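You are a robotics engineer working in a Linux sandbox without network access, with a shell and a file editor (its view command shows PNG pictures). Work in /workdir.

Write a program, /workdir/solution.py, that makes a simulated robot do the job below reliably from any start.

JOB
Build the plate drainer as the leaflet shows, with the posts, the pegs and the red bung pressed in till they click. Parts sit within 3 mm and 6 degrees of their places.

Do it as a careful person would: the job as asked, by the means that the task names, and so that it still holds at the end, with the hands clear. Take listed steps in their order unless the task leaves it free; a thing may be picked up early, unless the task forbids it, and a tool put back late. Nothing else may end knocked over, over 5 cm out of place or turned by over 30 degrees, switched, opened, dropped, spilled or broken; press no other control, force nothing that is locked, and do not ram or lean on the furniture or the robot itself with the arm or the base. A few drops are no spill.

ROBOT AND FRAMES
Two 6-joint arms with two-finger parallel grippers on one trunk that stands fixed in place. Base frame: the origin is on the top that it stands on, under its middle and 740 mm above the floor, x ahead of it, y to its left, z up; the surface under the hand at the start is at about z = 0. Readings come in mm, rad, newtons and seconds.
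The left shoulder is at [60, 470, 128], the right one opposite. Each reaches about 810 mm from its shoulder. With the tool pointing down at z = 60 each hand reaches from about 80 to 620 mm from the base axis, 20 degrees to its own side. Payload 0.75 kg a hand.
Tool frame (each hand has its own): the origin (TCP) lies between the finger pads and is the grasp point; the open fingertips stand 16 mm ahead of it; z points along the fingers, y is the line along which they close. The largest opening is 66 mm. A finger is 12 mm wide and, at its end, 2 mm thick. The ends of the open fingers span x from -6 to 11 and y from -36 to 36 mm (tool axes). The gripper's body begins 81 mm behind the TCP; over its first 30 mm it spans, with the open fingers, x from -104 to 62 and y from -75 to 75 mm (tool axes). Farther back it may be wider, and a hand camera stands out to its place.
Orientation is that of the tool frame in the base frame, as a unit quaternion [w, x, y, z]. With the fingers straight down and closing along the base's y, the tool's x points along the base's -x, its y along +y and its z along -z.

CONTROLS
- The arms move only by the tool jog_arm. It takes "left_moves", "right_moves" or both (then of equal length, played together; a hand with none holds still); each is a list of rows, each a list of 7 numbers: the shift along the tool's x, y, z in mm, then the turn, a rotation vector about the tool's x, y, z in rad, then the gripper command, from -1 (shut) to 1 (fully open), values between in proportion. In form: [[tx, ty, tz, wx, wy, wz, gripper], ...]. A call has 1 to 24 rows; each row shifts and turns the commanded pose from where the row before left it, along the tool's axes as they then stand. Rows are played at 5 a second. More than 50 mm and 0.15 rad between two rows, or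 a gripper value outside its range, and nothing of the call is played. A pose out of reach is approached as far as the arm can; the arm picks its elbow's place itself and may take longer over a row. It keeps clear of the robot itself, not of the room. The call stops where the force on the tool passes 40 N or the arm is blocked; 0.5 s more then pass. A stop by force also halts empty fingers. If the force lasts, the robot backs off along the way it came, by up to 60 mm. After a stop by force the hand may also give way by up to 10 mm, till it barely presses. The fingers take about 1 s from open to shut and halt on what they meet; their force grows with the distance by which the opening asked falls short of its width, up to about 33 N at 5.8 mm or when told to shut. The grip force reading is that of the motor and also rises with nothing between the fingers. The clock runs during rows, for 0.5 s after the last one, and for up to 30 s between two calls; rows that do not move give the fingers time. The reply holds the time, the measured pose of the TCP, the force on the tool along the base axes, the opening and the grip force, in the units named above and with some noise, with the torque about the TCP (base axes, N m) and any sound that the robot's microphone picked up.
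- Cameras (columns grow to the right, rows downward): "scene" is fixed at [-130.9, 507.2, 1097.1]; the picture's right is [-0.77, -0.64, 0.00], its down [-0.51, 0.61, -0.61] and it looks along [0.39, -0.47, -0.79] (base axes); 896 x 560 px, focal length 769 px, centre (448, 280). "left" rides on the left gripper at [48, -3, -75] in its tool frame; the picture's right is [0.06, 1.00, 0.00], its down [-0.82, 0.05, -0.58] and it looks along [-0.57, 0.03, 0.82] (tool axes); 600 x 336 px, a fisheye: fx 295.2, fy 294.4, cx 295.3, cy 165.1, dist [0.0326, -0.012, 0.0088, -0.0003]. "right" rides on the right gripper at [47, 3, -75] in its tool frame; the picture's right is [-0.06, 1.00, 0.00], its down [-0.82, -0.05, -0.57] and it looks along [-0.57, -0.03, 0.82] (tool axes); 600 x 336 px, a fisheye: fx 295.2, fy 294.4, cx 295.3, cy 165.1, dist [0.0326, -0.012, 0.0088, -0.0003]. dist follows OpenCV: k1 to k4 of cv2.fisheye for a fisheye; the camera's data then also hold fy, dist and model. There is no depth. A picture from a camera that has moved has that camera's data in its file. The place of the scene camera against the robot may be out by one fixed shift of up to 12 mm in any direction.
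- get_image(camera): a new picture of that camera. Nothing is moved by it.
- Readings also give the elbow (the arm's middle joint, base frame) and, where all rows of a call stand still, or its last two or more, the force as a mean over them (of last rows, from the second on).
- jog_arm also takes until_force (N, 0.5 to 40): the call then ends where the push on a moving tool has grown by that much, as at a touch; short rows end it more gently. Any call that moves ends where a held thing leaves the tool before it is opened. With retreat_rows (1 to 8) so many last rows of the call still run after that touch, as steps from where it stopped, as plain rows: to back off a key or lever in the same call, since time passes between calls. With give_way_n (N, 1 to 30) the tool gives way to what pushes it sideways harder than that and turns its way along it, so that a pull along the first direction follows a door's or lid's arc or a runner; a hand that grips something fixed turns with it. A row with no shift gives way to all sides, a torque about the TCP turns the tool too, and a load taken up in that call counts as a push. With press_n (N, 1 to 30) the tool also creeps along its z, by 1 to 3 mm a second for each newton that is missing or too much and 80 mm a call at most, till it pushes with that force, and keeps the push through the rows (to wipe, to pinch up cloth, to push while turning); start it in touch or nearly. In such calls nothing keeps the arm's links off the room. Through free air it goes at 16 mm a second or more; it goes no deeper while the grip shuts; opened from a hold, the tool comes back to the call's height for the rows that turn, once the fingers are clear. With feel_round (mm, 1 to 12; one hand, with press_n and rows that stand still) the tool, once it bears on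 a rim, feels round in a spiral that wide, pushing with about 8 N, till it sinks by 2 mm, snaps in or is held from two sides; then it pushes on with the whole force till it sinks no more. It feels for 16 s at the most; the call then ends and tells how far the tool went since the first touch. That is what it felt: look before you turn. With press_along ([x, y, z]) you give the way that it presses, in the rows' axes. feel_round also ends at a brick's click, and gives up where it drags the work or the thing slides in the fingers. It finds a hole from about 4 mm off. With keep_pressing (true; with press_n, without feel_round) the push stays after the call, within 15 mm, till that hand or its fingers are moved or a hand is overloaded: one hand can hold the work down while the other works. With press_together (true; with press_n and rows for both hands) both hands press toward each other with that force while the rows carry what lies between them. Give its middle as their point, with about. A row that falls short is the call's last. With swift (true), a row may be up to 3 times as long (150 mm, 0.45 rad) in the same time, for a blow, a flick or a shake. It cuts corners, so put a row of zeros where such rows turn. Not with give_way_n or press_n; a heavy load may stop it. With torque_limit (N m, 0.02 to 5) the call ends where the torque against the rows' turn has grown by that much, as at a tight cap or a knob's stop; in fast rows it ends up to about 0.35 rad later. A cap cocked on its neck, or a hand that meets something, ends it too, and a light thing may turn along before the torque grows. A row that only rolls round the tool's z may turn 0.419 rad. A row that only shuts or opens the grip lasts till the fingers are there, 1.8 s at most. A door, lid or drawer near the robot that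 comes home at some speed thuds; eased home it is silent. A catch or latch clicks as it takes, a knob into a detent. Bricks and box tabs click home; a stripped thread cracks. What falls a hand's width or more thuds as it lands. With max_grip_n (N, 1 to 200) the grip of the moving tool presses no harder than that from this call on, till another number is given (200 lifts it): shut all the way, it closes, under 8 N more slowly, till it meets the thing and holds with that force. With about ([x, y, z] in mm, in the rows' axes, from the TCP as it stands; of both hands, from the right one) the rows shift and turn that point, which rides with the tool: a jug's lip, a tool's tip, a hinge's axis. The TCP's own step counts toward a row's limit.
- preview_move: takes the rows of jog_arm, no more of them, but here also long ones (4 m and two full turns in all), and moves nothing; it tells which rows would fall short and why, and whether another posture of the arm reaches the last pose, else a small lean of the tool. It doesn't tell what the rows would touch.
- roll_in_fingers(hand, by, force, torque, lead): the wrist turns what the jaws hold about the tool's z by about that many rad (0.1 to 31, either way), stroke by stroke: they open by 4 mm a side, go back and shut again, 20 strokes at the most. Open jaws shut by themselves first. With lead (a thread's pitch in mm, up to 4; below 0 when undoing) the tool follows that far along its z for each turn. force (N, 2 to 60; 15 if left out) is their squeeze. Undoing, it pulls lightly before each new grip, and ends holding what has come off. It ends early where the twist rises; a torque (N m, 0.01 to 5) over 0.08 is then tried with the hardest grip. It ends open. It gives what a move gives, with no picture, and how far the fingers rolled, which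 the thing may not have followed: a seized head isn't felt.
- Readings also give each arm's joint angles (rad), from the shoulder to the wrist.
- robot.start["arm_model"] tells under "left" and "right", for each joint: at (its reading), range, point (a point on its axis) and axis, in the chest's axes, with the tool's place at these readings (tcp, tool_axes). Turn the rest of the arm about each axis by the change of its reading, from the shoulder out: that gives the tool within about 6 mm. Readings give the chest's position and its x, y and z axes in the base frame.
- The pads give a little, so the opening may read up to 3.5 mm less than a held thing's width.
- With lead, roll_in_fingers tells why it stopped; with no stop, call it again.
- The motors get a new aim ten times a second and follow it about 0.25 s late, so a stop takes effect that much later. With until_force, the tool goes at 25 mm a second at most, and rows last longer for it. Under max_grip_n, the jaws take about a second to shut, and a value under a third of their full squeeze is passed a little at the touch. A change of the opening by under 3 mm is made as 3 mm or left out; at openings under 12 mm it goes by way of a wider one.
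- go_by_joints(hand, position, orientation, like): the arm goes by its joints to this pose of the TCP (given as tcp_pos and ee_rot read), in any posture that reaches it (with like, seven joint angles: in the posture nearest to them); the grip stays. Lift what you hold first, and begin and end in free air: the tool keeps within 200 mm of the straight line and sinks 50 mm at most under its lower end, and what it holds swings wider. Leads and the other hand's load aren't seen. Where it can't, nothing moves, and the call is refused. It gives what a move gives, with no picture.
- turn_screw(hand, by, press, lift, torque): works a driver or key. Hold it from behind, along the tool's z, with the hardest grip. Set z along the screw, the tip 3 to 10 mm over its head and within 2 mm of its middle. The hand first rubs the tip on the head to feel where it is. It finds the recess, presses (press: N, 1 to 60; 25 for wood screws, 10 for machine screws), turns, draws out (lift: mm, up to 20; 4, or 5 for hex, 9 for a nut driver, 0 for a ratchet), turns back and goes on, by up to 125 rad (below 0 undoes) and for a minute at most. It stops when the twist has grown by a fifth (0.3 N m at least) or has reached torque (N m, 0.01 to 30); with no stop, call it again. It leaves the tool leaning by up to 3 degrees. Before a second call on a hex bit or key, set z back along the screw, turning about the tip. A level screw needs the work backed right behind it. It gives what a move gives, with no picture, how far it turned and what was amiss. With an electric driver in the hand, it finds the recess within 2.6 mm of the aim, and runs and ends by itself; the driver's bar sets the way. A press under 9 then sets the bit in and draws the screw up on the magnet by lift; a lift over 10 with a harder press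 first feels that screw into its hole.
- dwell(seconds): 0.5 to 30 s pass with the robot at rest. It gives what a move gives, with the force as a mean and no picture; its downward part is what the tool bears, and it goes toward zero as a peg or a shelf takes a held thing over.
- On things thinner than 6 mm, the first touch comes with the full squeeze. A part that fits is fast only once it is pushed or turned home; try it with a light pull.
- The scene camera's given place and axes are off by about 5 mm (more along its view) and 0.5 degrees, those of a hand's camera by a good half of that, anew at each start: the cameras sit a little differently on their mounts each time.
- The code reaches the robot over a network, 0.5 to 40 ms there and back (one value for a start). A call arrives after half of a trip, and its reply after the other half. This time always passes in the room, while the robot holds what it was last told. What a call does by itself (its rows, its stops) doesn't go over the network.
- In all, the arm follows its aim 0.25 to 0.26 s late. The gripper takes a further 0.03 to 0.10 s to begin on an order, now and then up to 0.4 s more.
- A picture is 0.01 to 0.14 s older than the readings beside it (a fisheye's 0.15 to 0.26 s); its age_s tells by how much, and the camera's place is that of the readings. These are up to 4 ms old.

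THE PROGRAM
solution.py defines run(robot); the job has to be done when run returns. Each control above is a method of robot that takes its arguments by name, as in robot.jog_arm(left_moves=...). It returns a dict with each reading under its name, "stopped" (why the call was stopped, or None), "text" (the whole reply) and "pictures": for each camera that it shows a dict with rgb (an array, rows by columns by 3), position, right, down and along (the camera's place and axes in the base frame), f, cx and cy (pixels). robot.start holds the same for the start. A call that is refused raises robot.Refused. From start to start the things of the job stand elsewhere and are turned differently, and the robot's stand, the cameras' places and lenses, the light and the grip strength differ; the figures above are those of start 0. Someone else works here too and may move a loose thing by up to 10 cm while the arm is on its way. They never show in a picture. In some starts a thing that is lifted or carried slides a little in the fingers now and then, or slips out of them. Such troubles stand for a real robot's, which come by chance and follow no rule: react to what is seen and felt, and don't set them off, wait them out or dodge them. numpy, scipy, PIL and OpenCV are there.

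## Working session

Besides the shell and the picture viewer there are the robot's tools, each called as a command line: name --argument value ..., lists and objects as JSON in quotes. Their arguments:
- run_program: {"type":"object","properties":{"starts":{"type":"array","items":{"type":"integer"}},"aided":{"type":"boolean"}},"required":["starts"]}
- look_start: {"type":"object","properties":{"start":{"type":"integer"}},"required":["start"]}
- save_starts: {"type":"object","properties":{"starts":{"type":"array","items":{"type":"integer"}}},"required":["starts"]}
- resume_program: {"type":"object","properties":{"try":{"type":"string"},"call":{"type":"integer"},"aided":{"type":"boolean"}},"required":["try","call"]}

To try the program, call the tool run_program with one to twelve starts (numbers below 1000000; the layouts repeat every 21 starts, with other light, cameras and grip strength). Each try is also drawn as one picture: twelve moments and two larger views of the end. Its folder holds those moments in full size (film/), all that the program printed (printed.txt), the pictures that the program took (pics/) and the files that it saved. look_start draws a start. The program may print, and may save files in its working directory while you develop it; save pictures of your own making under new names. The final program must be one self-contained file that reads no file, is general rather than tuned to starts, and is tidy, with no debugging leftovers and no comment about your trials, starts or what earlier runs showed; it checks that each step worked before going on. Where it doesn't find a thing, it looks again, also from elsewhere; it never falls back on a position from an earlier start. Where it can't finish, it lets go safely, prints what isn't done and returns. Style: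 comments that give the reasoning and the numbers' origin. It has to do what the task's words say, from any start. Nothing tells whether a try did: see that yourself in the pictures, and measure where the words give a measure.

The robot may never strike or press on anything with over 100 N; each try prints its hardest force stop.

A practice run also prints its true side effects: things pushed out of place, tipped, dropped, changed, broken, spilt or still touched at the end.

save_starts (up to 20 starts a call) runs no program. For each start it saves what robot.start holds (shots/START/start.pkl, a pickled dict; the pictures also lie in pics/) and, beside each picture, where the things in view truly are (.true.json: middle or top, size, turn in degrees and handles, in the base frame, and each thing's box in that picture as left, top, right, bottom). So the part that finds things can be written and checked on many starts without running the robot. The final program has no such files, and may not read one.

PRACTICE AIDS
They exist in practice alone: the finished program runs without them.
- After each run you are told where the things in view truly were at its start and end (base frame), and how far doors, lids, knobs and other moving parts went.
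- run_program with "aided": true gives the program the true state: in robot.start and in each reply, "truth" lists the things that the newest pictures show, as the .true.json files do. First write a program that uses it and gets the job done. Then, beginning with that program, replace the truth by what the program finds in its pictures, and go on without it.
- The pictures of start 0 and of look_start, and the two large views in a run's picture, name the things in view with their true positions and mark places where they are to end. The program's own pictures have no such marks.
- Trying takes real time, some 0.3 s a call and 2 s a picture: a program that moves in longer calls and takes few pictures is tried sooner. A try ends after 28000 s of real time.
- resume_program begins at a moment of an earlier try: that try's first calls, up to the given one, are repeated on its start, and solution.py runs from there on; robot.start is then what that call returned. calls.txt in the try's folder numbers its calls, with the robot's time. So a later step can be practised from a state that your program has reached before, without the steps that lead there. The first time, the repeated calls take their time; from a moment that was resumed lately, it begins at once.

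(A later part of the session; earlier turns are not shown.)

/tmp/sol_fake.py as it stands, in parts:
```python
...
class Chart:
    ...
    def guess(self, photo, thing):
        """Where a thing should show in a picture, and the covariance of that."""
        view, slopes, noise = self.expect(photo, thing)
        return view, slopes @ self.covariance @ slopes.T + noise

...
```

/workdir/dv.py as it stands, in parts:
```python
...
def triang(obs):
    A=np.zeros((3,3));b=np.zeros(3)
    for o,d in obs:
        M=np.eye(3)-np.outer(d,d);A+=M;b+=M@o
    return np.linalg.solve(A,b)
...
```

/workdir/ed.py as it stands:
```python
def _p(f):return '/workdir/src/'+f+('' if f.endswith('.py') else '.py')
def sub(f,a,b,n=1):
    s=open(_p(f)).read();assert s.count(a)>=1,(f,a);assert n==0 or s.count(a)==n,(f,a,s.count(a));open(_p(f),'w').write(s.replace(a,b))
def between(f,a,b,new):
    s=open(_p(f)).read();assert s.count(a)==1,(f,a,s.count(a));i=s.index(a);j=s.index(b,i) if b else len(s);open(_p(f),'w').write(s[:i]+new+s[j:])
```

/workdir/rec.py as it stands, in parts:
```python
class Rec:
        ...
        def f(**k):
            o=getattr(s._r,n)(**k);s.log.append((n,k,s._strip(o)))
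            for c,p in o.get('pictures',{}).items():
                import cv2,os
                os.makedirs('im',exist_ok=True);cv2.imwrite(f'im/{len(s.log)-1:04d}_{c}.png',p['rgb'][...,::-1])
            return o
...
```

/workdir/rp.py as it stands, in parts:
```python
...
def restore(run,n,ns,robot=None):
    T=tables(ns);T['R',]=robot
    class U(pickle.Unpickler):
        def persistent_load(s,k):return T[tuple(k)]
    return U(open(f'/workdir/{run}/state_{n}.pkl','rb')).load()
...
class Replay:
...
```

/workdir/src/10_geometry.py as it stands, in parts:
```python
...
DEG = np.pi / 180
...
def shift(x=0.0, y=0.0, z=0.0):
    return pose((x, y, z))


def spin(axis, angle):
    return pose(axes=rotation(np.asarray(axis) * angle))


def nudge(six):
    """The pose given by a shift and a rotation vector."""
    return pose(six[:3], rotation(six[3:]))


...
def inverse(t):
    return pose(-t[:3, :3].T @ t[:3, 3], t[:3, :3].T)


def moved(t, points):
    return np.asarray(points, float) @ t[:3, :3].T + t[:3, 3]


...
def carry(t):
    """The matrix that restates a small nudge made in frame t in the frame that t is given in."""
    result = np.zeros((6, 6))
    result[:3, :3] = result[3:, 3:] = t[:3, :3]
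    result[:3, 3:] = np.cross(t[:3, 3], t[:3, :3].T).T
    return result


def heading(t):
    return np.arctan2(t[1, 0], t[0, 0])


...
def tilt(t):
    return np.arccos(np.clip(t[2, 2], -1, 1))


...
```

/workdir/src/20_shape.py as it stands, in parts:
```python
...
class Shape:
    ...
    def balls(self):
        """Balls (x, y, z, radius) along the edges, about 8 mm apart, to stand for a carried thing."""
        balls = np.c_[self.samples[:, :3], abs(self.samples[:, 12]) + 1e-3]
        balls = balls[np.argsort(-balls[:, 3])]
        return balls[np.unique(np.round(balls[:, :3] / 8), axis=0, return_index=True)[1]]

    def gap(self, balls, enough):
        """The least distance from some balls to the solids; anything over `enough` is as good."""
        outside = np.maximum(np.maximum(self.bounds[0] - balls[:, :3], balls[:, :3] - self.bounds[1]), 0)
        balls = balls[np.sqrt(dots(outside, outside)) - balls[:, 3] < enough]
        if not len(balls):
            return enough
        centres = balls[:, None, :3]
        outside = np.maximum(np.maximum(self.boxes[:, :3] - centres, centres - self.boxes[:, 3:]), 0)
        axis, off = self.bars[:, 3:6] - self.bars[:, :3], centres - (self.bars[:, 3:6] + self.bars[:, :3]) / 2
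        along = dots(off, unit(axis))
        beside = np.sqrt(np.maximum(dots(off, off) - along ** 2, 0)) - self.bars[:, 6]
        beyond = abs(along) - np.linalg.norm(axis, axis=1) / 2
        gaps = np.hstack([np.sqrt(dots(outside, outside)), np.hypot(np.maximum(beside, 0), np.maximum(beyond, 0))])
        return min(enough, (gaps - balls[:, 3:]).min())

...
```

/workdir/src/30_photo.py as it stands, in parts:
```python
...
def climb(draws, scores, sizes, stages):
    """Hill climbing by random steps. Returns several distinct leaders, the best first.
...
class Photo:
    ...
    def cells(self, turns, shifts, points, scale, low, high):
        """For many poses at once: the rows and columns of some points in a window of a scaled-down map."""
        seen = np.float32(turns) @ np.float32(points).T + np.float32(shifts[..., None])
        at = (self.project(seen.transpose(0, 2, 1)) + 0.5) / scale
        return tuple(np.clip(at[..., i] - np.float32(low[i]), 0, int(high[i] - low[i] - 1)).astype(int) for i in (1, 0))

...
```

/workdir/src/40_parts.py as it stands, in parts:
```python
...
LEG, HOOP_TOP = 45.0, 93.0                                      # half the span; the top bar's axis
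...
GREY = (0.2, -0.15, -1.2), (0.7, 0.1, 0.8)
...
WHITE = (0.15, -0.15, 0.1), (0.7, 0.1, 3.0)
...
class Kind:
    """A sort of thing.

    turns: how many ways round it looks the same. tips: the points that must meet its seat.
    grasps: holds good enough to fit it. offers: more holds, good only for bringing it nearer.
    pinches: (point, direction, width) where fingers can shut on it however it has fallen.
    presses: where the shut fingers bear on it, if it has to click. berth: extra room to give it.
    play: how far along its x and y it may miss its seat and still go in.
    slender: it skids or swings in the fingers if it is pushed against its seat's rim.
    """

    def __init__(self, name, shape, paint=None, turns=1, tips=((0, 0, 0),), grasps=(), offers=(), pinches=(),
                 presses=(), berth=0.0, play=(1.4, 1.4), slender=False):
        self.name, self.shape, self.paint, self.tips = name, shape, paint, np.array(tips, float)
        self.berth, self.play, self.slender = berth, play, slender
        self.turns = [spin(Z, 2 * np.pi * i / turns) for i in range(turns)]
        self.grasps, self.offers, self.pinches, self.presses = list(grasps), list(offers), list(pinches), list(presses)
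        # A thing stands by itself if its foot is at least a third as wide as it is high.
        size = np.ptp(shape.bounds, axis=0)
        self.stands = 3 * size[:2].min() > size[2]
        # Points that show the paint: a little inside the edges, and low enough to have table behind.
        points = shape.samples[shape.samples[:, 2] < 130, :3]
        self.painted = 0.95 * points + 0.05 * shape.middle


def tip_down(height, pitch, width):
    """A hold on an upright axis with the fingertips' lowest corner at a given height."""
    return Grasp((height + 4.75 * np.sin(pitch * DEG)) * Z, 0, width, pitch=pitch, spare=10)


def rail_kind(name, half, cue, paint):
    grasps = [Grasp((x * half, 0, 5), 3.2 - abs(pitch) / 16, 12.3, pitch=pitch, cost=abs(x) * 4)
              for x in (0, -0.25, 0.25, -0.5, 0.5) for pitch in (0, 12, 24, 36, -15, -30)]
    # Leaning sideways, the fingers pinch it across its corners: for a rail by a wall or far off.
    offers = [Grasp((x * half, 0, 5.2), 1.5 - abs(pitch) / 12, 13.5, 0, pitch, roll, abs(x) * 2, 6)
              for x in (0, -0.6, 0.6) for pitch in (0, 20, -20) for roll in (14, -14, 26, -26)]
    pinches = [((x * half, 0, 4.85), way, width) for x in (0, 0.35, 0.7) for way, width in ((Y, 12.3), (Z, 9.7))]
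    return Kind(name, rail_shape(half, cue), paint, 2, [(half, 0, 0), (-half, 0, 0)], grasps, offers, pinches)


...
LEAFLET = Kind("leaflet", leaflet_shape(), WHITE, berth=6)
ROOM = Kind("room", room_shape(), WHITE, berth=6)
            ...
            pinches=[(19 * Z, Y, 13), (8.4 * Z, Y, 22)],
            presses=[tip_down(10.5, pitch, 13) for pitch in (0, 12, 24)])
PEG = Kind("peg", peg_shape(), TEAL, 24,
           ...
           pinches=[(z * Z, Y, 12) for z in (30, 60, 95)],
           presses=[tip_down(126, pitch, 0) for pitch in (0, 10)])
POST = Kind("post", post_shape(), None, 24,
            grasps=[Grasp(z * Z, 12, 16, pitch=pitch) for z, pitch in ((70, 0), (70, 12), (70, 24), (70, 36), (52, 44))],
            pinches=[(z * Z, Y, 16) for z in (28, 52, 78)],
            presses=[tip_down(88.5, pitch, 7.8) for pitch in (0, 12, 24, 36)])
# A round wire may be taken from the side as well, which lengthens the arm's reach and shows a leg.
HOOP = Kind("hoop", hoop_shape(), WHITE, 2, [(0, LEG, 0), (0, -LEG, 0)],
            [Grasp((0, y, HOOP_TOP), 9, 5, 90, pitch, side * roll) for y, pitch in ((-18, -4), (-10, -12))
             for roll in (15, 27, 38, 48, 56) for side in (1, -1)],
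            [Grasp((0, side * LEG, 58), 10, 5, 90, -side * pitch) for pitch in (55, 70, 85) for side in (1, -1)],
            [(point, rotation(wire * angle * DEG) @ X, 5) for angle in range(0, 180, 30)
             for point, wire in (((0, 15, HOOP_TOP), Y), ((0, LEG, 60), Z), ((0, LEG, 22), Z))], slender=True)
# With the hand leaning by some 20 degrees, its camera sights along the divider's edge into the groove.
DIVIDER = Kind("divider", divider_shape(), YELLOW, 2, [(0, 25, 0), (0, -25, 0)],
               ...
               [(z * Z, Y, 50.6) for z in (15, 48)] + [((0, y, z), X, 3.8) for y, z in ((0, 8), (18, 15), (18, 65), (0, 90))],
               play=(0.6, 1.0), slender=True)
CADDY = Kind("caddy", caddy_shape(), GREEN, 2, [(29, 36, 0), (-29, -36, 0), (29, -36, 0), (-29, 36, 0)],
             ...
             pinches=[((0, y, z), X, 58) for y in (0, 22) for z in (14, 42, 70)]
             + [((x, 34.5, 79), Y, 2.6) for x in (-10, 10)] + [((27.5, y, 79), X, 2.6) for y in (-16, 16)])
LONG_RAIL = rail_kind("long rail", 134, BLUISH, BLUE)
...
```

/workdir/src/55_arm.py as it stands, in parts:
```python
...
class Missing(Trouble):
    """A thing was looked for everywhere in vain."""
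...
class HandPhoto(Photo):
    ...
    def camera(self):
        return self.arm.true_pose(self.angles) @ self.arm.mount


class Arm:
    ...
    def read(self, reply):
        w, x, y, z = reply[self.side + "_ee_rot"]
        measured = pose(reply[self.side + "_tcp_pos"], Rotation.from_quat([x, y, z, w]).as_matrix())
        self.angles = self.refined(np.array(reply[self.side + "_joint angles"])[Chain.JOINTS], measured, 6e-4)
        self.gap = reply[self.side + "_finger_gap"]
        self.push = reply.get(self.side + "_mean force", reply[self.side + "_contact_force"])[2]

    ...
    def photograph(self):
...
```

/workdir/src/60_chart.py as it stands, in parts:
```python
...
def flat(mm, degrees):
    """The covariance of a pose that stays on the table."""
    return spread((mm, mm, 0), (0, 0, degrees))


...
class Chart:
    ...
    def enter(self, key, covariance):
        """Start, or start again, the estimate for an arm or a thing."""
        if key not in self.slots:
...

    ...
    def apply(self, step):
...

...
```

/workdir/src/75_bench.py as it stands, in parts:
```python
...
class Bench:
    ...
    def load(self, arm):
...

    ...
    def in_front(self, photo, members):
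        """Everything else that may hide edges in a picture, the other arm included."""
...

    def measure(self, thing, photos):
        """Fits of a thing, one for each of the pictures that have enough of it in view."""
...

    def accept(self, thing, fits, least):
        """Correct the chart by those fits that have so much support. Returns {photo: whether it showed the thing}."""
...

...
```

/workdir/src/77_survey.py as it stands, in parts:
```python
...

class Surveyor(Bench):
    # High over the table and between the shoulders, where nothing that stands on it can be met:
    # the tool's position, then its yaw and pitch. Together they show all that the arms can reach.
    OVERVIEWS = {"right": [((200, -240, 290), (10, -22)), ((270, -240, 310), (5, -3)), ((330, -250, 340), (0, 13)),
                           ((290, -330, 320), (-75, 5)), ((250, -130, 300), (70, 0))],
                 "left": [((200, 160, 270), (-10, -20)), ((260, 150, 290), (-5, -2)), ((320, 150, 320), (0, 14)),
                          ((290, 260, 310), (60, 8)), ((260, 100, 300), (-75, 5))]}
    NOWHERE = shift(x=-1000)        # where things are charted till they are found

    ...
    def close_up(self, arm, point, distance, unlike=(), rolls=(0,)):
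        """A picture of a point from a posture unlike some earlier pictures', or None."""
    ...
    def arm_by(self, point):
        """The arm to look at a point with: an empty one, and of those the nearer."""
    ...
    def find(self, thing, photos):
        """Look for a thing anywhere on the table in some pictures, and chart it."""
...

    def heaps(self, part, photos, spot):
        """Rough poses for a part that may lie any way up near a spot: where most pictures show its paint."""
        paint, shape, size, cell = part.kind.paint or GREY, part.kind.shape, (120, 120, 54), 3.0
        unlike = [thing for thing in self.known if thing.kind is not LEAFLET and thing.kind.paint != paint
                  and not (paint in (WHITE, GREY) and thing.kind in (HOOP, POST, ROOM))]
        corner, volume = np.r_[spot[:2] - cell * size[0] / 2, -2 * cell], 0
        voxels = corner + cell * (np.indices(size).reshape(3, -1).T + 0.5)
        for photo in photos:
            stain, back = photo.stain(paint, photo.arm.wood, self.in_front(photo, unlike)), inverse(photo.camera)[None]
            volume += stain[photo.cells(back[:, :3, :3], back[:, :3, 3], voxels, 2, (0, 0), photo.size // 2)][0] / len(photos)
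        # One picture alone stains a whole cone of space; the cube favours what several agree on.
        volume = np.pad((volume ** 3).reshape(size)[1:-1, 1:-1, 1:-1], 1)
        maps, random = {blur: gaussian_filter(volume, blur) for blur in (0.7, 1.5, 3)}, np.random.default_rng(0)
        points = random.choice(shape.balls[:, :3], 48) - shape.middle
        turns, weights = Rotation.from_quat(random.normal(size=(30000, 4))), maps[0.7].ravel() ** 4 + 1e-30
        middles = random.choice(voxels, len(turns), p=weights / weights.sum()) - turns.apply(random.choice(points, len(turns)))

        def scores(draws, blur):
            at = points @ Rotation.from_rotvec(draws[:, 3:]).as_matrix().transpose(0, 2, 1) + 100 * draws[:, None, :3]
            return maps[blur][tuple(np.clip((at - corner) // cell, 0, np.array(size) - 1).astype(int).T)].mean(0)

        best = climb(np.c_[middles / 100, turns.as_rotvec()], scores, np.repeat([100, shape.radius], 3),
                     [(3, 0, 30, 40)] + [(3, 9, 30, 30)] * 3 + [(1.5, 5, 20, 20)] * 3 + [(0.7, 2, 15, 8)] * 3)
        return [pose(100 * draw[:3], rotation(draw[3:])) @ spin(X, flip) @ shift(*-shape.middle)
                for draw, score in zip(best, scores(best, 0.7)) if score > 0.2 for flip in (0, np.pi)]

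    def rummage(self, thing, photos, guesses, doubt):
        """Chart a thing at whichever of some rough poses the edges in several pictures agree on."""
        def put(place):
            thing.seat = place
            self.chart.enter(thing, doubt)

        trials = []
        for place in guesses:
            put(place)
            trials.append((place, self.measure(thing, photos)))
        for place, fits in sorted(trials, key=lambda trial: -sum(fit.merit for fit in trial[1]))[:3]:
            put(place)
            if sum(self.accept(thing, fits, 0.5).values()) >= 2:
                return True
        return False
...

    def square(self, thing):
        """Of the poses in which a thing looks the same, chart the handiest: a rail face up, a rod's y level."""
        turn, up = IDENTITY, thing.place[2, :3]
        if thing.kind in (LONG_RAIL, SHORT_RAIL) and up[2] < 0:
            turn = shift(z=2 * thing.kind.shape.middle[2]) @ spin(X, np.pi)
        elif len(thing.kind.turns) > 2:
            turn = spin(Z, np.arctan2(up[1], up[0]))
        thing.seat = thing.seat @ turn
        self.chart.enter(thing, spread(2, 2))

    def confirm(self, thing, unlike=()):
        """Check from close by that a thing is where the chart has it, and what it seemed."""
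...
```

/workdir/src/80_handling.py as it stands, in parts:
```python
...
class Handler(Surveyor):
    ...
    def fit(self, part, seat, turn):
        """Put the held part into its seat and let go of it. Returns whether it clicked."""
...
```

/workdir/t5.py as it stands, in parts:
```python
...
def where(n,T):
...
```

```bash
cd /workdir; for r in runs/015_start76 runs/015_start82 runs/015_start83; do echo == $r; grep -n -B5 -A1 "left the tool" $r/trace.txt | cut -c1-170 | head -14; done; cat > t24.py <<'EOF'
import pickle,numpy as np
for r in ('010_start56','013_start66','013_start67','017_start86'):
    L=pickle.load(open(f'runs/{r}/log.pkl','rb'))
    for i,(n,k,o) in enumerate(L):
        if o.get('stopped') and 'left the tool' in o['stopped']:
            s='left' if 'left_moves' in k else 'right'
            print(r,i,s,[ (np.round(L[j][2][s+'_tcp_pos']).tolist(),L[j][2]['clock'],L[j][2][s+'_finger_gap']) for j in range(i-2,i+1) if s+'_tcp_pos' in L[j][2]]); print('   ',o['text'][:200].replace('\n',' | '))
EOF
python3 t24.py; grep -h "truly" -A0 runs/017_start86/printed.txt | head -3; sed -n 520,540p runs/017_start86/trace.txt | cut -c1-150
```

```text
== runs/015_start76
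986-< find False
987-> find base  #861 t=1163.4 cpu=132
988-< find False
989-> find base  #864 t=1171.4 cpu=133
990-< find False
991:    864 left heard: thud | stopped in row 6 (left hand): the held thing left the tool; the commanded pose is now the measured one
992:!  hunt the left arm stopped in row 6 (left hand): the held thing left the tool; the commanded pose is now the measured one
993-> recover #865 t=1175.8 cpu=135
== runs/015_start82
1133-< find False
1134-> find base  #1021 t=1356.3 cpu=159
1135-< find False
1136-> find base  #1023 t=1360.0 cpu=160
1137-< find False
1138:    1023 right heard: thud | stopped in row 20 (right hand): the held thing left the tool; the commanded pose is now the measured one
1139:!  hunt the right arm stopped in row 20 (right hand): the held thing left the tool; the commanded pose is now the measured one
1140-> recover #1024 t=1366.2 cpu=162
== runs/015_start83
1300-< find False
1301-> find base  #1161 t=1532.6 cpu=159
1302-< find False
1303-> find base  #1163 t=1536.1 cpu=161
1304-< find False
1305:    1163 right heard: thud | stopped in row 8 (right hand): the held thing left the tool; the commanded pose is now the measured one
1306-> find base  #1166 t=1542.0 cpu=161
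010_start56 95 right [([502.0, -484.0, 80.0], 127.8, 66.1), ([502.0, -484.0, 80.0], 129.4, 57.1), ([503.0, -485.0, 106.0], 131.7, 0.0)]
    clock: 131.7 | left_tcp_pos: [287.8, 364.8, 272.5] | left_ee_rot: [0.014, 0.202, 0.978, -0.059] | left_contact_force: [0.5, 0.5, -0.2] | left_ft_torque: [-0.12, -0.09, 0.0] | left_finger_gap: 66.1 | left_grasp_fo
013_start66 778 right [([232.0, 0.0, 15.0], 1418.2, 11.7), ([232.0, -1.0, 44.0], 1419.8, 11.7), ([293.0, -16.0, 140.0], 1424.5, 0.0)]
    clock: 1424.5 | left_tcp_pos: [296.9, 366.2, 271.6] | left_ee_rot: [0.022, 0.208, 0.978, 0.009] | left_contact_force: [2.3, -1.8, 1.5] | left_ft_torque: [0.1, 0.1, 0.01] | left_finger_gap: 15.9 | left_grasp_force
013_start67 763 left [([625.0, 122.0, 20.0], 1430.2, 19.8), ([626.0, 121.0, 21.0], 1431.6, 13.0), ([626.0, 124.0, 51.0], 1433.8, 0.0)]
    clock: 1433.8 | left_tcp_pos: [625.5, 123.5, 51.4] | left_ee_rot: [0.239, -0.176, 0.944, -0.147] | left_contact_force: [-4.3, 1.9, -0.8] | left_ft_torque: [-0.11, -0.08, 0.01] | left_finger_gap: 0.0 | left_grasp_
017_start86 410 right [([458.0, -521.0, 80.0], 519.2, 56.9), ([457.0, -522.0, 108.0], 520.5, 56.9), ([432.0, -416.0, 219.0], 523.2, 0.0)]
    clock: 523.2 | left_tcp_pos: [296.3, 378.1, 265.7] | left_ee_rot: [0.013, 0.249, 0.968, 0.023] | left_contact_force: [0.7, -0.4, 0.4] | left_ft_torque: [0.15, 0.16, 0.02] | left_finger_gap: 66.0 | left_grasp_forc
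heaps [413, 415, 417, 419] 16
> rummage caddy    #420 t=532.8 cpu=56
   [415] r caddy n=45 s=0.60 [ 4.6 -5.  -2.2] [-4.4  3.  -2.3] 
   [413] r caddy n=104 s=0.39 [5.4 4.3 6.7] [-4.1  0.7  2.6] REJECTED
   [419] r caddy n=14 s=0.24 [0.6 2.8 1.2] [ 0.9 -0.1 -1. ] -
   [415] r caddy n=42 s=0.65 [ 1.5  0.9 -3.8] [-1.4  0.5  0.7] 
   [417] r caddy n=8 s=0.60 [-0.9  2.1 -0.5] [ 3.4  1.8 -2.7] -
   [413] r caddy n=104 s=0.39 [ 5.5 11.2  8.2] [ 4.7  5.  -3.9] REJECTED
   [413] r caddy n=150 s=0.42 [-2.5  0.4 16.6] [ 0.4 -5.5  2.3] REJECTED
   [417] r caddy n=11 s=0.49 [-1.   0.1  1.2] [ 0.  -1.4  0. ] -
   [415] r caddy n=65 s=0.11 [-0.8  1.6  0.4] [-0.7 -0.1  1.9] REJECTED
< rummage False
> find caddy  #420 t=532.8 cpu=59
   [415] r caddy n=44 s=0.75 [0.7 0.2 0.1] [ 0.  -0.  -0.1] 
   [417] r caddy n=21 s=0.61 [-0.1  0.1 -0.1] [0. 0. 0.] 
   [419] r caddy n=26 s=0.61 [ 0.   0.6 -0.4] [0. 0. 0.] 
< find True
> confirm caddy  #420 t=532.8 cpu=60
   [421] r caddy n=110 s=0.84 [ 0.5  0.2 -0.1] [-0. -0.  0.] 
< confirm True
> pick right caddy grasp[17]  #422 t=539.7 cpu=60
```

```bash
cd /workdir; cat ds.py t21.py | head -70; cat src/10_geometry.py src/35_hand.py; for r in runs/019*; do echo $r $(grep -h "^heaps" $r/trace.txt | tr -d ' ' | tr '\n' ' '); done
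```

```text
"""ds.py RUN: saves the state before each pair of line-up pictures"""
import re,sys,subprocess
run=sys.argv[1];L=open(run+'/trace.txt').read().split('\n');ns=[]
for i,l in enumerate(L):
    if l.startswith('< watch'):
        m=next((re.match(r'\s+\[(\d+)\]',x) for x in L[i+1:i+6] if re.match(r'\s+\[(\d+)\]',x)),None)
        if m:ns.append(m[1])
subprocess.run(['python3','rp.py',run,*ns],stdout=subprocess.DEVNULL)
import dv,rp,re
from dv import *
def cases(pat):
    for f in sorted(glob.glob(f'runs/{pat}/state_*.pkl'),key=lambda f:(f.split('/')[1],int(re.findall(r'\d+',f)[-1]))):
        run=os.path.dirname(f);n=int(re.findall(r'\d+',f)[-1])
        if run not in RP:RP[run]=rp.Replay('/workdir/'+run)
        R=RP[run];R.i=n-1;B=rp.restore(run,n,vars(dv),R)
        part=[t for t in B.things if t.holder in B.arms][0];arm=part.holder
        photos=[B.other(arm).photograph(),arm.photograph()]
        for p,k in zip(photos,(n,n+1)):p.number=k
        yield run,n,B,part,photos
import os;RP={}
if __name__=='__main__':
  out=[]
  for run,n,B,part,photos in cases('017*'):
    B.track(B.all(CADDY if part.kind is DIVIDER else BASE)[0],photos);C=B.chart.covariance.copy();r=[]
    for extra in(spread(0,0),spread(.7,2)):
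        B.chart.covariance=C.copy();L=carry(inverse(part.seat)@shift(PAD_X,0,8));B.chart.loosen(part,B.slip(part,1)+L@extra@L.T)
        fs=B.measure(part,photos);e=np.linalg.solve(L,fs[-1].astray+fs[-1].step)
        r.append((sum(f.merit for f in fs),e*(1,1,1,57,57,57),moved(nudge(fs[-1].astray+fs[-1].step),part.kind.tips)))
    out.append((part.kind.name,run[-2:],n,part.holder.side[0],round(r[0][0],1),round(r[1][0]-r[0][0],1),r[1][1].round(1),abs(r[1][2]-r[0][2])[:,:2].max().round(1)))
  for o in sorted(out,key=lambda o:o[0]):
    if o[0] in('hoop','divider'):print(*o)
  for k in dict.fromkeys(o[0] for o in out):
    a=np.array([o[6] for o in out if o[0]==k]);print(k,len(a),'mean',a.mean(0),'sd',a.std(0),'gain',np.mean([o[5] for o in out if o[0]==k]).round(1))
# ---------------------------------------------------------------------------------------------
# Geometry. Lengths are in mm, angles in rad; a pose is a 4 x 4 matrix.
# ---------------------------------------------------------------------------------------------

X, Y, Z = np.eye(3)
IDENTITY = np.eye(4)
DEG = np.pi / 180


def unit(v):
    v = np.asarray(v, float)
    return v / np.maximum(np.linalg.norm(v, axis=-1, keepdims=True), 1e-12)


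def dots(a, b):
    return np.einsum("...i,...i->...", a, b)


def cross(a, b):
    """As np.cross, which is slow on small arrays."""
    return a[..., [1, 2, 0]] * b[..., [2, 0, 1]] - a[..., [2, 0, 1]] * b[..., [1, 2, 0]]


def rotation(vector):
    return cv2.Rodrigues(np.array(vector, float))[0]


def rotation_vector(matrix):
    return Rotation.from_matrix(matrix).as_rotvec()


def pose(position=(0, 0, 0), axes=np.eye(3)):
    result = IDENTITY.copy()
    result[:3, :3], result[:3, 3] = axes, position
    return result


def shift(x=0.0, y=0.0, z=0.0):
    return pose((x, y, z))


def spin(axis, angle):
    return pose(axes=rotation(np.asarray(axis) * angle))


def nudge(six):
    """The pose given by a shift and a rotation vector."""
    return pose(six[:3], rotation(six[3:]))


def six_of(t):
    return np.r_[t[:3, 3], rotation_vector(t[:3, :3])]


def inverse(t):
    return pose(-t[:3, :3].T @ t[:3, 3], t[:3, :3].T)


def moved(t, points):
    return np.asarray(points, float) @ t[:3, :3].T + t[:3, 3]


def moved_balls(t, balls):
    return np.concatenate([moved(t, balls[:, :3]), balls[:, 3:]], 1)


def carry(t):
    """The matrix that restates a small nudge made in frame t in the frame that t is given in."""
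    result = np.zeros((6, 6))
    result[:3, :3] = result[3:, 3:] = t[:3, :3]
    result[:3, 3:] = np.cross(t[:3, 3], t[:3, :3].T).T
    return result


def heading(t):
    return np.arctan2(t[1, 0], t[0, 0])


def on_table(x, y, yaw, z=0.0):
    return shift(x, y, z) @ spin(Z, yaw)


def pointing(yaw=0.0, pitch=0.0, roll=0.0):
    """Tool axes, from degrees. At zero the fingers point down and the camera looks ahead (+x). Pitch
    swings the fingers ahead, roll then to the left (so the pads stay along x), and yaw turns it all."""
    return rotation(Z * yaw * DEG) @ rotation(X * roll * DEG) @ rotation(-Y * pitch * DEG) @ np.diag([-1.0, 1, -1])


def tilt(t):
    return np.arccos(np.clip(t[2, 2], -1, 1))


def wrap(angle, period=2 * np.pi):
    return (angle + period / 2) % period - period / 2


def spread(mm, degrees):
    """A covariance of a pose from standard deviations (one number or three for each kind)."""
    return np.diag(np.r_[np.ones(3) * mm, np.ones(3) * degrees * DEG] ** 2)


# ---------------------------------------------------------------------------------------------
# The gripper, in the tool's frame. A finger's points are given from the plane of its pad.
# ---------------------------------------------------------------------------------------------

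OPEN = 66.0
PAD_X, TIP_Z = 3.5, 16.0        # the middle of the fingertips' ends
# Two convex bodies that together cover a finger as its camera sees it: blade and knuckle.
FINGER_BODIES = [
    np.array([(8.5, 0, 16), (-1, 0, 16), (8.8, 2.5, 16), (21, 32, -47), (-28, 7.5, -57), (-22, 45, -57), (15, 8, -57)]),
    np.array([(x, y, z) for y in (6, 26) for x, z in ((29, -52), (26, -46), (18, -46), (24, -62), (10, -70))])]


def finger_outline(gap):
    """The three edges of each fingertip that stand out dark against the room."""
    s, to_camera = Shape(), np.array([0.5, 0, -0.9])
    for side in (1, -1):
        mirror, pad = np.array([1, side, 1]), side * gap / 2 * Y
        for a, b, inward in (((8.8, 3.1, 14.9), (14.9, 18, -16.9), -Z), ((7.8, -0.1, 15.9), (-0.7, -0.1, 15.9), Y),
                             ((-0.7, -0.1, 15.9), (-20.7, 5.5, -36.9), Y)):
            s.add(*s.between(a * mirror + pad, b * mirror + pad, 1.5), to_camera, -to_camera - inward * mirror, 0, DARK)
    return s


@cache
def hand_balls(gap):
    """Balls (x, y, z, radius) that fill the gripper, for keeping it off things."""
    balls = []
    for z in (14.5, 12, 9, 5, 0, -7, -16, -27, -40, -54):
        back = TIP_Z - z
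        inner, outer = 0.1 * max(back - 10, 0), 2.5 + 0.42 * back
        radius, half = (outer - inner) / 2, 4.5 + 0.34 * back
        for x in np.linspace(radius - half, half - radius, max(2, int(half / radius) + 1)):
            balls += [(x + PAD_X - 0.03 * back, side * (gap / 2 + inner + radius), z, radius) for side in (1, -1)]
    balls += [(x, y, -94, 15) for x in (-12, 12) for y in range(-60, 61, 15)]           # the fingers' slide
    balls += [(0, 0, z, 34) for z in (-115, -145, -175, -200)]                           # motor and wrist
    balls += [(50, 0, -80, 15), (34, 0, -95, 15)]                                        # camera
    balls += [(-50, 0, -140, 22), (-82, 0, -116, 28), (-90, 0, -140, 30)]                # bracket
    return np.array(balls)


runs/019_start1 heaps[82,84,86,88]16 heaps[112,114,116,118]16 heaps[126,128,130,132]16 heaps[160,162,164,166]16 heaps[194,196,198,200]16 heaps[208,210,212,214]16 heaps[240,242,244,246]16 heaps[255,257,259,261]16 heaps[288,290,292,294]16 heaps[483,485,487,489]16 heaps[549,551,553,555]16 heaps[630,632,634,636]16
runs/019_start10 heaps[84,86,88,90]16 heaps[92,94,96,98]16 heaps[130,132,134,136]16 heaps[138,140,142,144]16 heaps[304,306,308,310]16 heaps[401,403,405,407]16 heaps[485,487,489,491]16 heaps[499,501,503,505]16
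runs/019_start3 heaps[58,60,62,64]16 heaps[68,70,72,74]16 heaps[76,78,80,82]16 heaps[106,108,110,112]16 heaps[133,135,137,139]16 heaps[141,143,145,147]16 heaps[319,321,323,325]16 heaps[420,422,424,426]16 heaps[510,512,514,516]16
runs/019_start4 heaps[80,82,84,86]0 heaps[88,90,92,94]16 heaps[122,124,126,128]16 heaps[308,310,312,314]16 heaps[392,394,396,398]16 heaps[472,474,476,478]16 heaps[560,562,564,566]16
runs/019_start6 heaps[81,83,85,87]16 heaps[98,100,102,104]16 heaps[138,140,142,144]16 heaps[146,148,150,152]16 heaps[307,309,311,313]16 heaps[410,412,414,416]16 heaps[500,502,504,506]16
runs/019_start8 heaps[81,83,85,87]16 heaps[95,97,99,101]16 heaps[164,166,168,170]16 heaps[362,364,366,368]16 heaps[460,462,464,466]16 heaps[541,543,545,547]16
```

```bash
cd /workdir; cat > hz.py <<'EOF'
"""hz.py RUN: saves the state at the last picture of each hunt"""
import re,sys,subprocess
run=sys.argv[1];ns=[re.findall(r'\d+',l.split(']')[0])[-1] for l in open(run+'/trace.txt') if l.startswith('heaps')]
subprocess.run(['python3','rp.py',run,*ns],stdout=subprocess.DEVNULL)
EOF
ls -d runs/019* | xargs -P2 -n1 python3 hz.py; ls runs/019*/state* | wc -l; python3 - <<'EOF'
import pickle
L=pickle.load(open('/workdir/runs/019_start6/log.pkl','rb'))
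for t in L[83][2]['truth'][:30]:
    if 'bung' in str(t) or 'base' in str(t):print(t)
for t in L[140][2]['truth'][:30]:
    if 'caddy' in str(t):print(t)
EOF
```

```text
49
{'name': 'drainer base', 'centre': [399.0, -177.0, 16.0], 'size': [300.0, 200.0, 32.0], 'yaw': -88.0, 'tilt': 0, 'foot_top_z': [0.0, 32.0]}
{'name': 'drain bung', 'centre': [156.0, -11.0, 10.0], 'size': [22.0, 22.0, 25.0], 'yaw': -162.0, 'tilt': 108, 'foot_top_z': [-7.0, 26.0]}
{'name': 'spoon caddy', 'centre': [536.0, -530.0, 29.0], 'size': [58.0, 72.0, 85.0], 'yaw': -107.0, 'tilt': 90, 'foot_top_z': [0.0, 58.0]}
{'name': 'caddy divider', 'centre': [332.0, 201.0, 81.0], 'size': [51.0, 4.0, 98.0], 'yaw': 24.0, 'tilt': 0, 'foot_top_z': [32.0, 130.0]}
```

```bash
cd /workdir; cat > e.py <<'EOF'
from ed import *
sub('40_parts','''    pinches: (point, direction, width) where fingers can shut on it however it has fallen.
''','''    rests: (axis, degrees) for each way that it may lie on the table, as a turn from upright.
    pinches: (point, direction, width) where fingers can shut on it however it has fallen.
''')
sub('40_parts','''grasps=(), offers=(), pinches=(),
                 presses=(), berth''','''grasps=(), offers=(), pinches=(),
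                 presses=(), rests=(), berth''')
sub('40_parts','''        # A thing stands by itself if''','''        self.rests = [shape.resting(spin(axis, degrees * DEG)) for axis, degrees in rests]
        # A thing stands by itself if''')
sub('40_parts','''[(half, 0, 0), (-half, 0, 0)], grasps, offers, pinches)''','''[(half, 0, 0), (-half, 0, 0)], grasps, offers, pinches,
                rests=[(X, 0), (X, 90)])''')
sub('40_parts','''            presses=[tip_down(10.5, pitch, 13) for pitch in (0, 12, 24)])''','''            presses=[tip_down(10.5, pitch, 13) for pitch in (0, 12, 24)], rests=[(X, angle) for angle in (0, 59, 108, 180)])''')
sub('40_parts','''for pitch in (0, 10)])''','''for pitch in (0, 10)], rests=[(X, 88.6)])''')
sub('40_parts','''presses=[tip_down(88.5, pitch, 7.8) for pitch in (0, 12, 24, 36)])''','''presses=[tip_down(88.5, pitch, 7.8) for pitch in (0, 12, 24, 36)], rests=[(X, 90)])''')
sub('40_parts','''((0, LEG, 22), Z))], slender=True)''','''((0, LEG, 22), Z))],
            rests=[(Y, 90)], slender=True)''')
sub('40_parts','''               play=(0.6, 1.0), slender=True)''','''               rests=[(Y, 90)], play=(0.6, 1.0), slender=True)''')
sub('40_parts','''for y in (-16, 16)])''','''for y in (-16, 16)],
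             rests=[(X, 0), (X, 90), (Y, 90), (X, 180)])''')
sub('20_shape','''    def gap(self, balls, enough):''','''    def resting(self, turn):
        """The pose in which the turned shape lies on the table, with its middle over the origin."""
        steep = self.samples[:, 3:6] @ turn[2, :3]
        lowest = self.samples[:, :3] @ turn[2, :3] - abs(self.samples[:, 12]) * np.sqrt(np.maximum(1 - steep ** 2, 0))
        return shift(*-moved(turn, self.middle)[:2], -lowest.min()) @ turn

    def gap(self, balls, enough):''')
between('77_survey','    def heaps(self','    def square(self','''    def heaps(self, part, photos, spot):
        """Rough (pose, doubt) pairs for a part that may lie any way up near a spot, going by its paint."""
        paint, shape = part.kind.paint or GREY, part.kind.shape
        unlike = [thing for thing in self.known if thing.kind is not LEAFLET and thing.kind.paint != paint
                  and not (paint in (WHITE, GREY) and thing.kind in (HOOP, POST, ROOM))]
        cloud = Cloud(spot, [(photo, photo.stain(paint, photo.arm.wood, self.in_front(photo, unlike))) for photo in photos])
        found = [heap for rest in part.kind.rests for heap in cloud.search(shape, rest, [0, 1, 5])]
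        for score, place, doubt in cloud.search(shape, shift(*-shape.middle), range(6))[:6]:
            # Paint tells little of which end is which.
            flipped = place @ shift(*shape.middle) @ spin(X, np.pi) @ shift(*-shape.middle)
            found += [(score, place, doubt), (score, flipped, doubt)]
        best = max(score for score, _, _ in found)
        return [(place, doubt) for score, place, doubt in found if score > max(0.15, 0.6 * best)]

    def rummage(self, thing, photos, guesses):
        """Chart a thing at whichever of some (pose, doubt) pairs the edges in several pictures agree
        on best. Returns whether they agree well."""
        def put(place, doubt):
            thing.seat = place
            self.chart.enter(thing, doubt)

        def odds(guess):
            put(*guess)
            fits = self.measure(thing, photos)
            # Each direction in which the pose is free adds merit by chance.
            return sum(fit.merit for fit in fits) - 3 * np.linalg.matrix_rank(guess[1])

        put(*max(guesses, key=odds))
        return sum(self.accept(thing, self.measure(thing, photos), 0.5).values()) >= 2

    def circle(self, point, distances):
        """Pictures of a point from several sides."""
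        photos = []
        for distance in distances:
            photo = self.close_up(self.arm_by(point), point, distance, photos, (-15, 0, 15))
            photos += [photo] * (photo is not None)
        return photos

    def trace_part(self, part, spot):
        """Look for a part near a spot, and again from closer to where it seems to be."""
        for distances in (330, 300, 360, 280), (230, 260, 200, 240):
            photos = self.circle(spot, distances)
            guesses = self.heaps(part, photos, spot) if len(photos) > 1 else []
            if not guesses:
                return False
            sure, spot = self.rummage(part, photos, guesses), moved(part.place, part.kind.shape.middle)
        return sure

    def trace_holder(self, holder, spot, last):
        photos = self.circle(spot, (330, 300, 360, 280))
        guesses = [(last @ spin(Z, turn * DEG), flat(45, 10)) for turn in (0, 25, -25)]
        near = np.linalg.norm(last[:3, 3] - spot) < 100
        return ((near and self.rummage(holder, photos, guesses)) or self.find(holder, photos)) and self.confirm(holder, photos)

    def hunt(self, thing):
        """Look for a thing that is lost: round its last place, if it had one, then everywhere."""
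        last, middle = thing.place, moved(thing.place, thing.kind.shape.middle)
        spots = [np.array([x, y, 30.0]) for x in (140, 340, 540) for y in range(300, -600, -200)]
        if middle[0] > -500:
            spots = [np.r_[middle[:2], 30]] + sorted(spots, key=lambda spot: np.linalg.norm(spot - middle))
        for spot in spots:
            thing.lost = True
            if self.trace_part(thing, spot) if thing.kind.grasps else self.trace_holder(thing, spot, last):
                thing.lost = False
                return self.square(thing)
        thing.seat, thing.lost = last, True
        raise Missing(f"the {thing.kind.name} can't be found")

''')
sub('77_survey','''class Surveyor(Bench):''','''class Cloud:
    """Where in the space round a spot a paint is, going by (photo, stain) pairs."""

    SIZE, CELL = np.array([120, 120, 54]), 3.0

    def __init__(self, spot, stains):
        self.corner, volume = np.r_[spot[:2] - self.CELL * self.SIZE[:2] / 2, -2 * self.CELL], 0
        self.cells = self.corner + self.CELL * (np.indices(self.SIZE).reshape(3, -1).T + 0.5)
        for photo, stain in stains:
            back = inverse(photo.camera)[None]
            volume += stain[photo.cells(back[:, :3, :3], back[:, :3, 3], self.cells, 2, (0, 0), photo.size // 2)][0]
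        # One picture alone stains a whole cone of space; the cube favours what several agree on.
        volume = np.pad(((volume / len(stains)) ** 3).reshape(self.SIZE)[1:-1, 1:-1, 1:-1], 1)
        self.maps = {blur: gaussian_filter(volume, blur) for blur in (0.7, 1.5, 3)}

    def search(self, shape, attitude, free):
        """(score, pose, doubt) for poses that put a shape into the paint, the best first. They differ
        from `attitude` only in the `free` ones of a nudge's six numbers."""
        random, ways = np.random.default_rng(0), np.eye(6)[list(free)] * (100, 100, 100, 1, 1, 1)
        points, weights = moved(attitude, random.choice(shape.balls[:, :3], 48)), self.maps[0.7].ravel() ** 4 + 1e-30
        quaternions = random.normal(size=(len(ways) ** 2 * 800, 4)) * np.r_[ways[:, 3:].sum(0), 1]
        turns = Rotation.from_quat(quaternions)
        shifts = random.choice(self.cells, len(turns), p=weights / weights.sum()) - turns.apply(random.choice(points, len(turns)))

        def scores(draws, blur):
            nudges = draws @ ways
            at = points @ Rotation.from_rotvec(nudges[:, 3:]).as_matrix().transpose(0, 2, 1) + nudges[:, None, :3]
            return self.maps[blur][tuple(np.clip((at - self.corner) // self.CELL, 0, self.SIZE - 1).astype(int).T)].mean(0)

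        apart, sizes = min(0.45 * shape.radius, 25), np.repeat([100, shape.radius], 3)[list(free)]
        best = climb(np.c_[shifts / 100, turns.as_rotvec()][:, list(free)], scores, sizes,
                     [(3, 0, apart, 40)] + [(3, 9, apart, 30)] * 3 + [(1.5, 5, apart, 20)] * 3 + [(0.7, 2, apart, 12)] * 3)
        lever = carry(inverse(attitude)) @ ways.T / sizes * np.where(sizes == 100, 5, apart / 2)
        return [(score, nudge(draw @ ways) @ attitude, lever @ lever.T) for score, draw in zip(scores(best, 0.7), best)]


class Surveyor(Bench):''')
EOF
python3 e.py; cat > t25.py <<'EOF'
"""hunt cases"""
import dv,rp,re,os
from dv import *
RP={}
def hunts(pat):
    for run in sorted(glob.glob(f'runs/{pat}')):
        name=None
        for l in open(run+'/trace.txt'):
            if l.startswith('> hunt'):name=' '.join(l.split('#')[0].split()[2:])
            if l.startswith('heaps'):yield run,name,list(map(int,re.findall(r'\d+',l.split(']')[0])))
def case(run,name,ns):
    if run not in RP:RP.clear();RP[run]=rp.Replay('/workdir/'+run)
    R=RP[run];B=rp.restore(run,ns[-1],vars(dv),R);photos=[]
    for n in ns:
        o=[o for k,_,o in R.rec[:n] if k=='jog_arm'][-1];a=getattr(B,R.rec[n][1]['camera']);a.read(o);R.i=n-1;photos.append(a.photograph());photos[-1].number=n
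    part=[t for t in B.things if t.lost and t.kind.name==name][0]
    T=[t for n in ns for t in R.rec[n][2].get('truth',[]) if t['name'].endswith(name)]
    sight=lambda p:(p.camera[:3,3],p.camera[:3,:3]@B.SIGHT)
    return B,part,photos,triang([sight(p) for p in photos]),T
def truth_near(T,p):
    if not T:return None
    t=min(T,key=lambda t:np.linalg.norm(t['centre']-p));return t['centre'],t['yaw'],t['tilt']
if __name__=='__main__':
  for run,name,ns in hunts(sys.argv[1]):
    if len(sys.argv)>2 and sys.argv[2] not in name:continue
    B,part,photos,spot,T=case(run,name,ns);t0=time.process_time()
    G=B.heaps(part,photos,spot);t1=time.process_time()
    if not G:print(run[5:],name,ns[0],'nothing',spot.round(),truth_near(T,spot));continue
    ok=B.rummage(part,photos,G);m=moved(part.place,part.kind.shape.middle);fs=B.measure(part,photos)
    print(run[5:],name,ns[0],len(G),ok,'rank',np.linalg.matrix_rank(B.chart.covariance[np.ix_(*[B.chart.slots[part]]*2)],1e-9),m.round(),'tilt',round(tilt(part.place)/DEG),'hd',round(heading(part.place)/DEG),np.array([f.support for f in fs]),'T',truth_near(T,m),f'{t1-t0:.0f}+{time.process_time()-t1:.0f}s',flush=True)
EOF
(python3 t25.py '019*' bung > /tmp/a.txt &  python3 t25.py '019*' caddy > /tmp/b.txt; wait); cat /tmp/a.txt /tmp/b.txt
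```

```text
019_start1 bung 82 60 True rank 3 [580. 132.  10.] tilt 108 hd 6 [0.62 0.59 0.54 0.62] T ([579.0, 129.0, 10.0], 65.0, 108) 2+19s
019_start1 bung 112 60 True rank 3 [418. 296.  10.] tilt 108 hd -29 [0.59 0.58 0.58 0.48] T ([417.0, 292.0, 10.0], 28.0, 108) 2+18s
019_start1 bung 126 60 True rank 3 [417. 296.  10.] tilt 108 hd -28 [0.61 0.67 0.5  0.55] T ([417.0, 292.0, 10.0], 28.0, 108) 2+18s
019_start1 bung 160 60 True rank 3 [184.  93.  10.] tilt 108 hd 150 [0.63 0.66 0.5  0.68] T ([181.0, 91.0, 10.0], -153.0, 108) 2+16s
019_start1 bung 194 60 True rank 3 [183.  94.  10.] tilt 108 hd 151 [0.65 0.63 0.46 0.52] T ([181.0, 92.0, 10.0], -152.0, 108) 2+16s
019_start1 bung 208 60 True rank 3 [183.  94.  10.] tilt 108 hd 151 [0.57 0.61 0.54 0.46] T ([181.0, 92.0, 10.0], -152.0, 108) 2+16s
019_start1 bung 240 60 True rank 3 [184.  95.  10.] tilt 108 hd 150 [0.59 0.67 0.51 0.69] T ([182.0, 93.0, 10.0], -152.0, 108) 2+17s
019_start1 bung 255 60 True rank 3 [184.  95.  10.] tilt 108 hd 150 [0.51 0.69 0.61 0.69] T ([182.0, 93.0, 10.0], -152.0, 108) 2+15s
019_start10 bung 84 60 True rank 3 [562. 283.  10.] tilt 108 hd -163 [0.64 0.58 0.44 0.38] T ([567.0, 280.0, 10.0], -159.0, 108) 2+16s
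019_start10 bung 92 59 True rank 3 [562. 283.  10.] tilt 108 hd -162 [0.46 0.46 0.55 0.35] T ([567.0, 280.0, 10.0], -159.0, 108) 1+15s
019_start3 bung 106 60 True rank 3 [61. 37. 10.] tilt 108 hd -112 [0.74 0.65 0.62 0.66] T ([67.0, 42.0, 10.0], -170.0, 108) 2+15s
019_start4 bung 80 41 False rank 3 [ 74. 135.  10.] tilt 108 hd 46 [0.58] T ([73.0, 137.0, 10.0], 43.0, 108) 2+3s
019_start4 bung 88 60 True rank 3 [ 73. 134.  10.] tilt 108 hd 46 [0.58 0.59 0.51 0.43] T ([73.0, 137.0, 10.0], 43.0, 108) 2+18s
019_start6 bung 81 60 True rank 3 [165. -11.  10.] tilt 108 hd 140 [0.52 0.52 0.57 0.56] T ([156.0, -11.0, 10.0], -162.0, 108) 2+17s
019_start6 bung 98 60 False rank 3 [164. -11.  10.] tilt 108 hd 141 [0.37 0.56 0.44 0.49] T ([156.0, -11.0, 10.0], -162.0, 108) 2+19s
019_start8 bung 81 60 True rank 6 [191. 287.  13.] tilt 161 hd -10 [0.53 0.54 0.6  0.44] T ([193.0, 289.0, 14.0], -44.0, 152) 2+19s
019_start8 bung 95 60 False rank 3 [191. 287.  12.] tilt 180 hd 155 [0.46 0.44 0.53 0.42] T ([193.0, 289.0, 14.0], -44.0, 152) 2+18s
019_start1 caddy 288 60 True rank 3 [ 421. -571.   42.] tilt 0 hd 63 [0.68 0.73 0.64 0.75] T ([416.0, -572.0, 43.0], -117.0, 0) 2+29s
019_start10 caddy 130 60 True rank 3 [ 470. -496.   29.] tilt 90 hd -14 [0.8  0.73 0.74 0.72] T ([470.0, -496.0, 29.0], 22.0, 90) 2+28s
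019_start10 caddy 138 60 True rank 3 [ 468. -496.   29.] tilt 90 hd 166 [0.58 0.79 0.72 0.8 ] T ([470.0, -496.0, 29.0], 22.0, 90) 1+25s
019_start3 caddy 133 60 True rank 3 [ 419. -531.   29.] tilt 90 hd -101 [0.83 0.77 0.78 0.77] T ([421.0, -529.0, 29.0], 110.0, 90) 1+25s
019_start3 caddy 141 60 True rank 3 [ 418. -530.   29.] tilt 90 hd -101 [0.88 0.86 0.8 ] T ([421.0, -529.0, 29.0], 110.0, 90) 2+19s
019_start4 caddy 122 60 True rank 3 [ 411. -356.   42.] tilt 0 hd -160 [0.86 0.81 0.75 0.76] T ([410.0, -357.0, 43.0], 20.0, 0) 1+26s
019_start6 caddy 138 60 True rank 3 [ 546. -529.   29.] tilt 90 hd -75 [0.81 0.68 0.76 0.8 ] T ([536.0, -530.0, 29.0], -107.0, 90) 2+26s
019_start6 caddy 146 60 True rank 3 [ 546. -529.   29.] tilt 90 hd -76 [0.62 0.82 0.68 0.75] T ([536.0, -530.0, 29.0], -107.0, 90) 2+28s
019_start8 caddy 164 60 True rank 3 [ 481. -543.   42.] tilt 0 hd 92 [0.67 0.72 0.71 0.68] T ([479.0, -541.0, 43.0], -89.0, 0) 2+30s
```

```bash
cd /workdir; (python3 t25.py '019*' long > /tmp/a.txt &  python3 t25.py '019*' short > /tmp/b.txt; wait); cat /tmp/a.txt /tmp/b.txt
```

```text
019_start1 long rail 483 24 True rank 3 [ 107. -176.    5.] tilt 0 hd 55 [0.88 0.71 0.68 0.67] T ([104.0, -176.0, 5.0], 55.0, 180) 1+11s
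019_start10 long rail 304 30 True rank 3 [ 130. -234.    5.] tilt 0 hd 143 [0.68 0.87 0.73 0.83] T ([133.0, -234.0, 5.0], -37.0, 180) 1+14s
019_start3 long rail 319 24 True rank 3 [245.  -3.   5.] tilt 0 hd -86 [0.7  0.81 0.83 0.69] T ([247.0, -2.0, 5.0], -87.0, 180) 1+14s
019_start4 long rail 308 23 True rank 3 [ 179. -256.    5.] tilt 0 hd -98 [0.82 0.79 0.76 0.8 ] T ([179.0, -253.0, 5.0], -99.0, 0) 1+13s
019_start4 long rail 392 24 True rank 3 [ 163. -110.    5.] tilt 0 hd -62 [0.78 0.85 0.69 0.64] T ([162.0, -111.0, 5.0], -62.0, 180) 1+13s
019_start6 long rail 307 24 True rank 3 [ 172. -222.    5.] tilt 0 hd 97 [0.78 0.63 0.73 0.88] T ([164.0, -219.0, 5.0], 97.0, 180) 1+13s
019_start8 long rail 362 24 True rank 3 [  80. -218.    5.] tilt 0 hd 118 [0.84 0.79 0.82 0.81] T ([80.0, -217.0, 5.0], 118.0, 180) 1+12s
019_start1 short rail 549 24 True rank 3 [282.  44.   5.] tilt 0 hd 84 [0.65 0.5  0.7  0.66] T ([280.0, 43.0, 5.0], -96.0, 180) 2+11s
019_start1 short rail 630 24 True rank 3 [523.  80.   5.] tilt 0 hd 94 [0.69 0.66 0.64 0.76] T ([522.0, 76.0, 5.0], -86.0, 180) 1+13s
019_start10 short rail 401 26 True rank 3 [552. 198.   5.] tilt 0 hd 16 [0.58 0.69 0.45 0.29] T ([555.0, 197.0, 5.0], -164.0, 0) 1+13s
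019_start10 short rail 485 29 True rank 3 [162. -43.   5.] tilt 0 hd 91 [0.7  0.6  0.72 0.77] T ([166.0, -40.0, 5.0], 90.0, 0) 1+14s
019_start10 short rail 499 36 False rank 3 [ 319. -122.    5.] tilt 0 hd -71 [0.31 0.28 0.36] T ([381.0, -49.0, 113.0], 179.0, 0) 1+15s
019_start3 short rail 58 23 True rank 3 [114. 222.   5.] tilt 0 hd 38 [0.73 0.63 0.64 0.58] T ([127.0, 226.0, 5.0], -143.0, 0) 2+12s
019_start3 short rail 68 36 False rank 3 [300. 457.  10.] tilt 90 hd 61 [0.14 0.19 0.24 0.21] T ([127.0, 226.0, 5.0], -143.0, 0) 1+17s
019_start3 short rail 76 36 False rank 3 [226.  42.   5.] tilt 0 hd -94 [0.58 0.39 0.36] T ([127.0, 226.0, 5.0], -143.0, 0) 1+14s
019_start3 short rail 420 22 True rank 3 [578. 155.   5.] tilt 0 hd -161 [0.5  0.73 0.69 0.7 ] T ([580.0, 150.0, 5.0], -162.0, 0) 1+12s
019_start3 short rail 510 31 True rank 6 [166. 172.   5.] tilt 4 hd 42 [0.73 0.71 0.7  0.76] T ([170.0, 175.0, 5.0], -139.0, 180) 1+17s
019_start4 short rail 472 21 True rank 3 [442. 126.   5.] tilt 0 hd -91 [0.69 0.58 0.42 0.61] T ([440.0, 126.0, 5.0], -91.0, 0) 1+11s
019_start4 short rail 560 25 True rank 3 [201. -25.   5.] tilt 0 hd -90 [0.73 0.67 0.71 0.5 ] T ([200.0, -26.0, 5.0], -90.0, 180) 2+13s
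019_start6 short rail 410 19 False rank 3 [ 63. 249.   5.] tilt 0 hd -32 [0.53 0.67 0.56 0.74] T ([93.0, 227.0, 5.0], -33.0, 0) 2+10s
019_start6 short rail 500 33 True rank 3 [94. 43.  5.] tilt 0 hd 68 [0.64 0.74 0.72 0.7 ] T ([84.0, 45.0, 5.0], -112.0, 0) 2+17s
019_start8 short rail 460 23 True rank 3 [492. 148.   5.] tilt 0 hd 75 [0.48 0.8  0.75 0.77] T ([493.0, 151.0, 5.0], -105.0, 0) 2+12sTraceback (most recent call last):
  File "/workdir/t25.py", line 26, in <module>
    B,part,photos,spot,T=case(run,name,ns);t0=time.process_time()
                         ~~~~^^^^^^^^^^^^^
  File "/workdir/t25.py", line 13, in case
    R=RP[run];B=rp.restore(run,ns[-1],vars(dv),R);photos=[]
                ~~~~~~~~~~^^^^^^^^^^^^^^^^^^^^^^^
  File "/workdir/rp.py", line 24, in restore
    return U(open(f'/workdir/{run}/state_{n}.pkl','rb')).load()
             ~~~~^^^^^^^^^^^^^^^^^^^^^^^^^^^^^^^^^^^^^^
FileNotFoundError: [Errno 2] No such file or directory: '/workdir/runs/019_start8/state_547.pkl'
```

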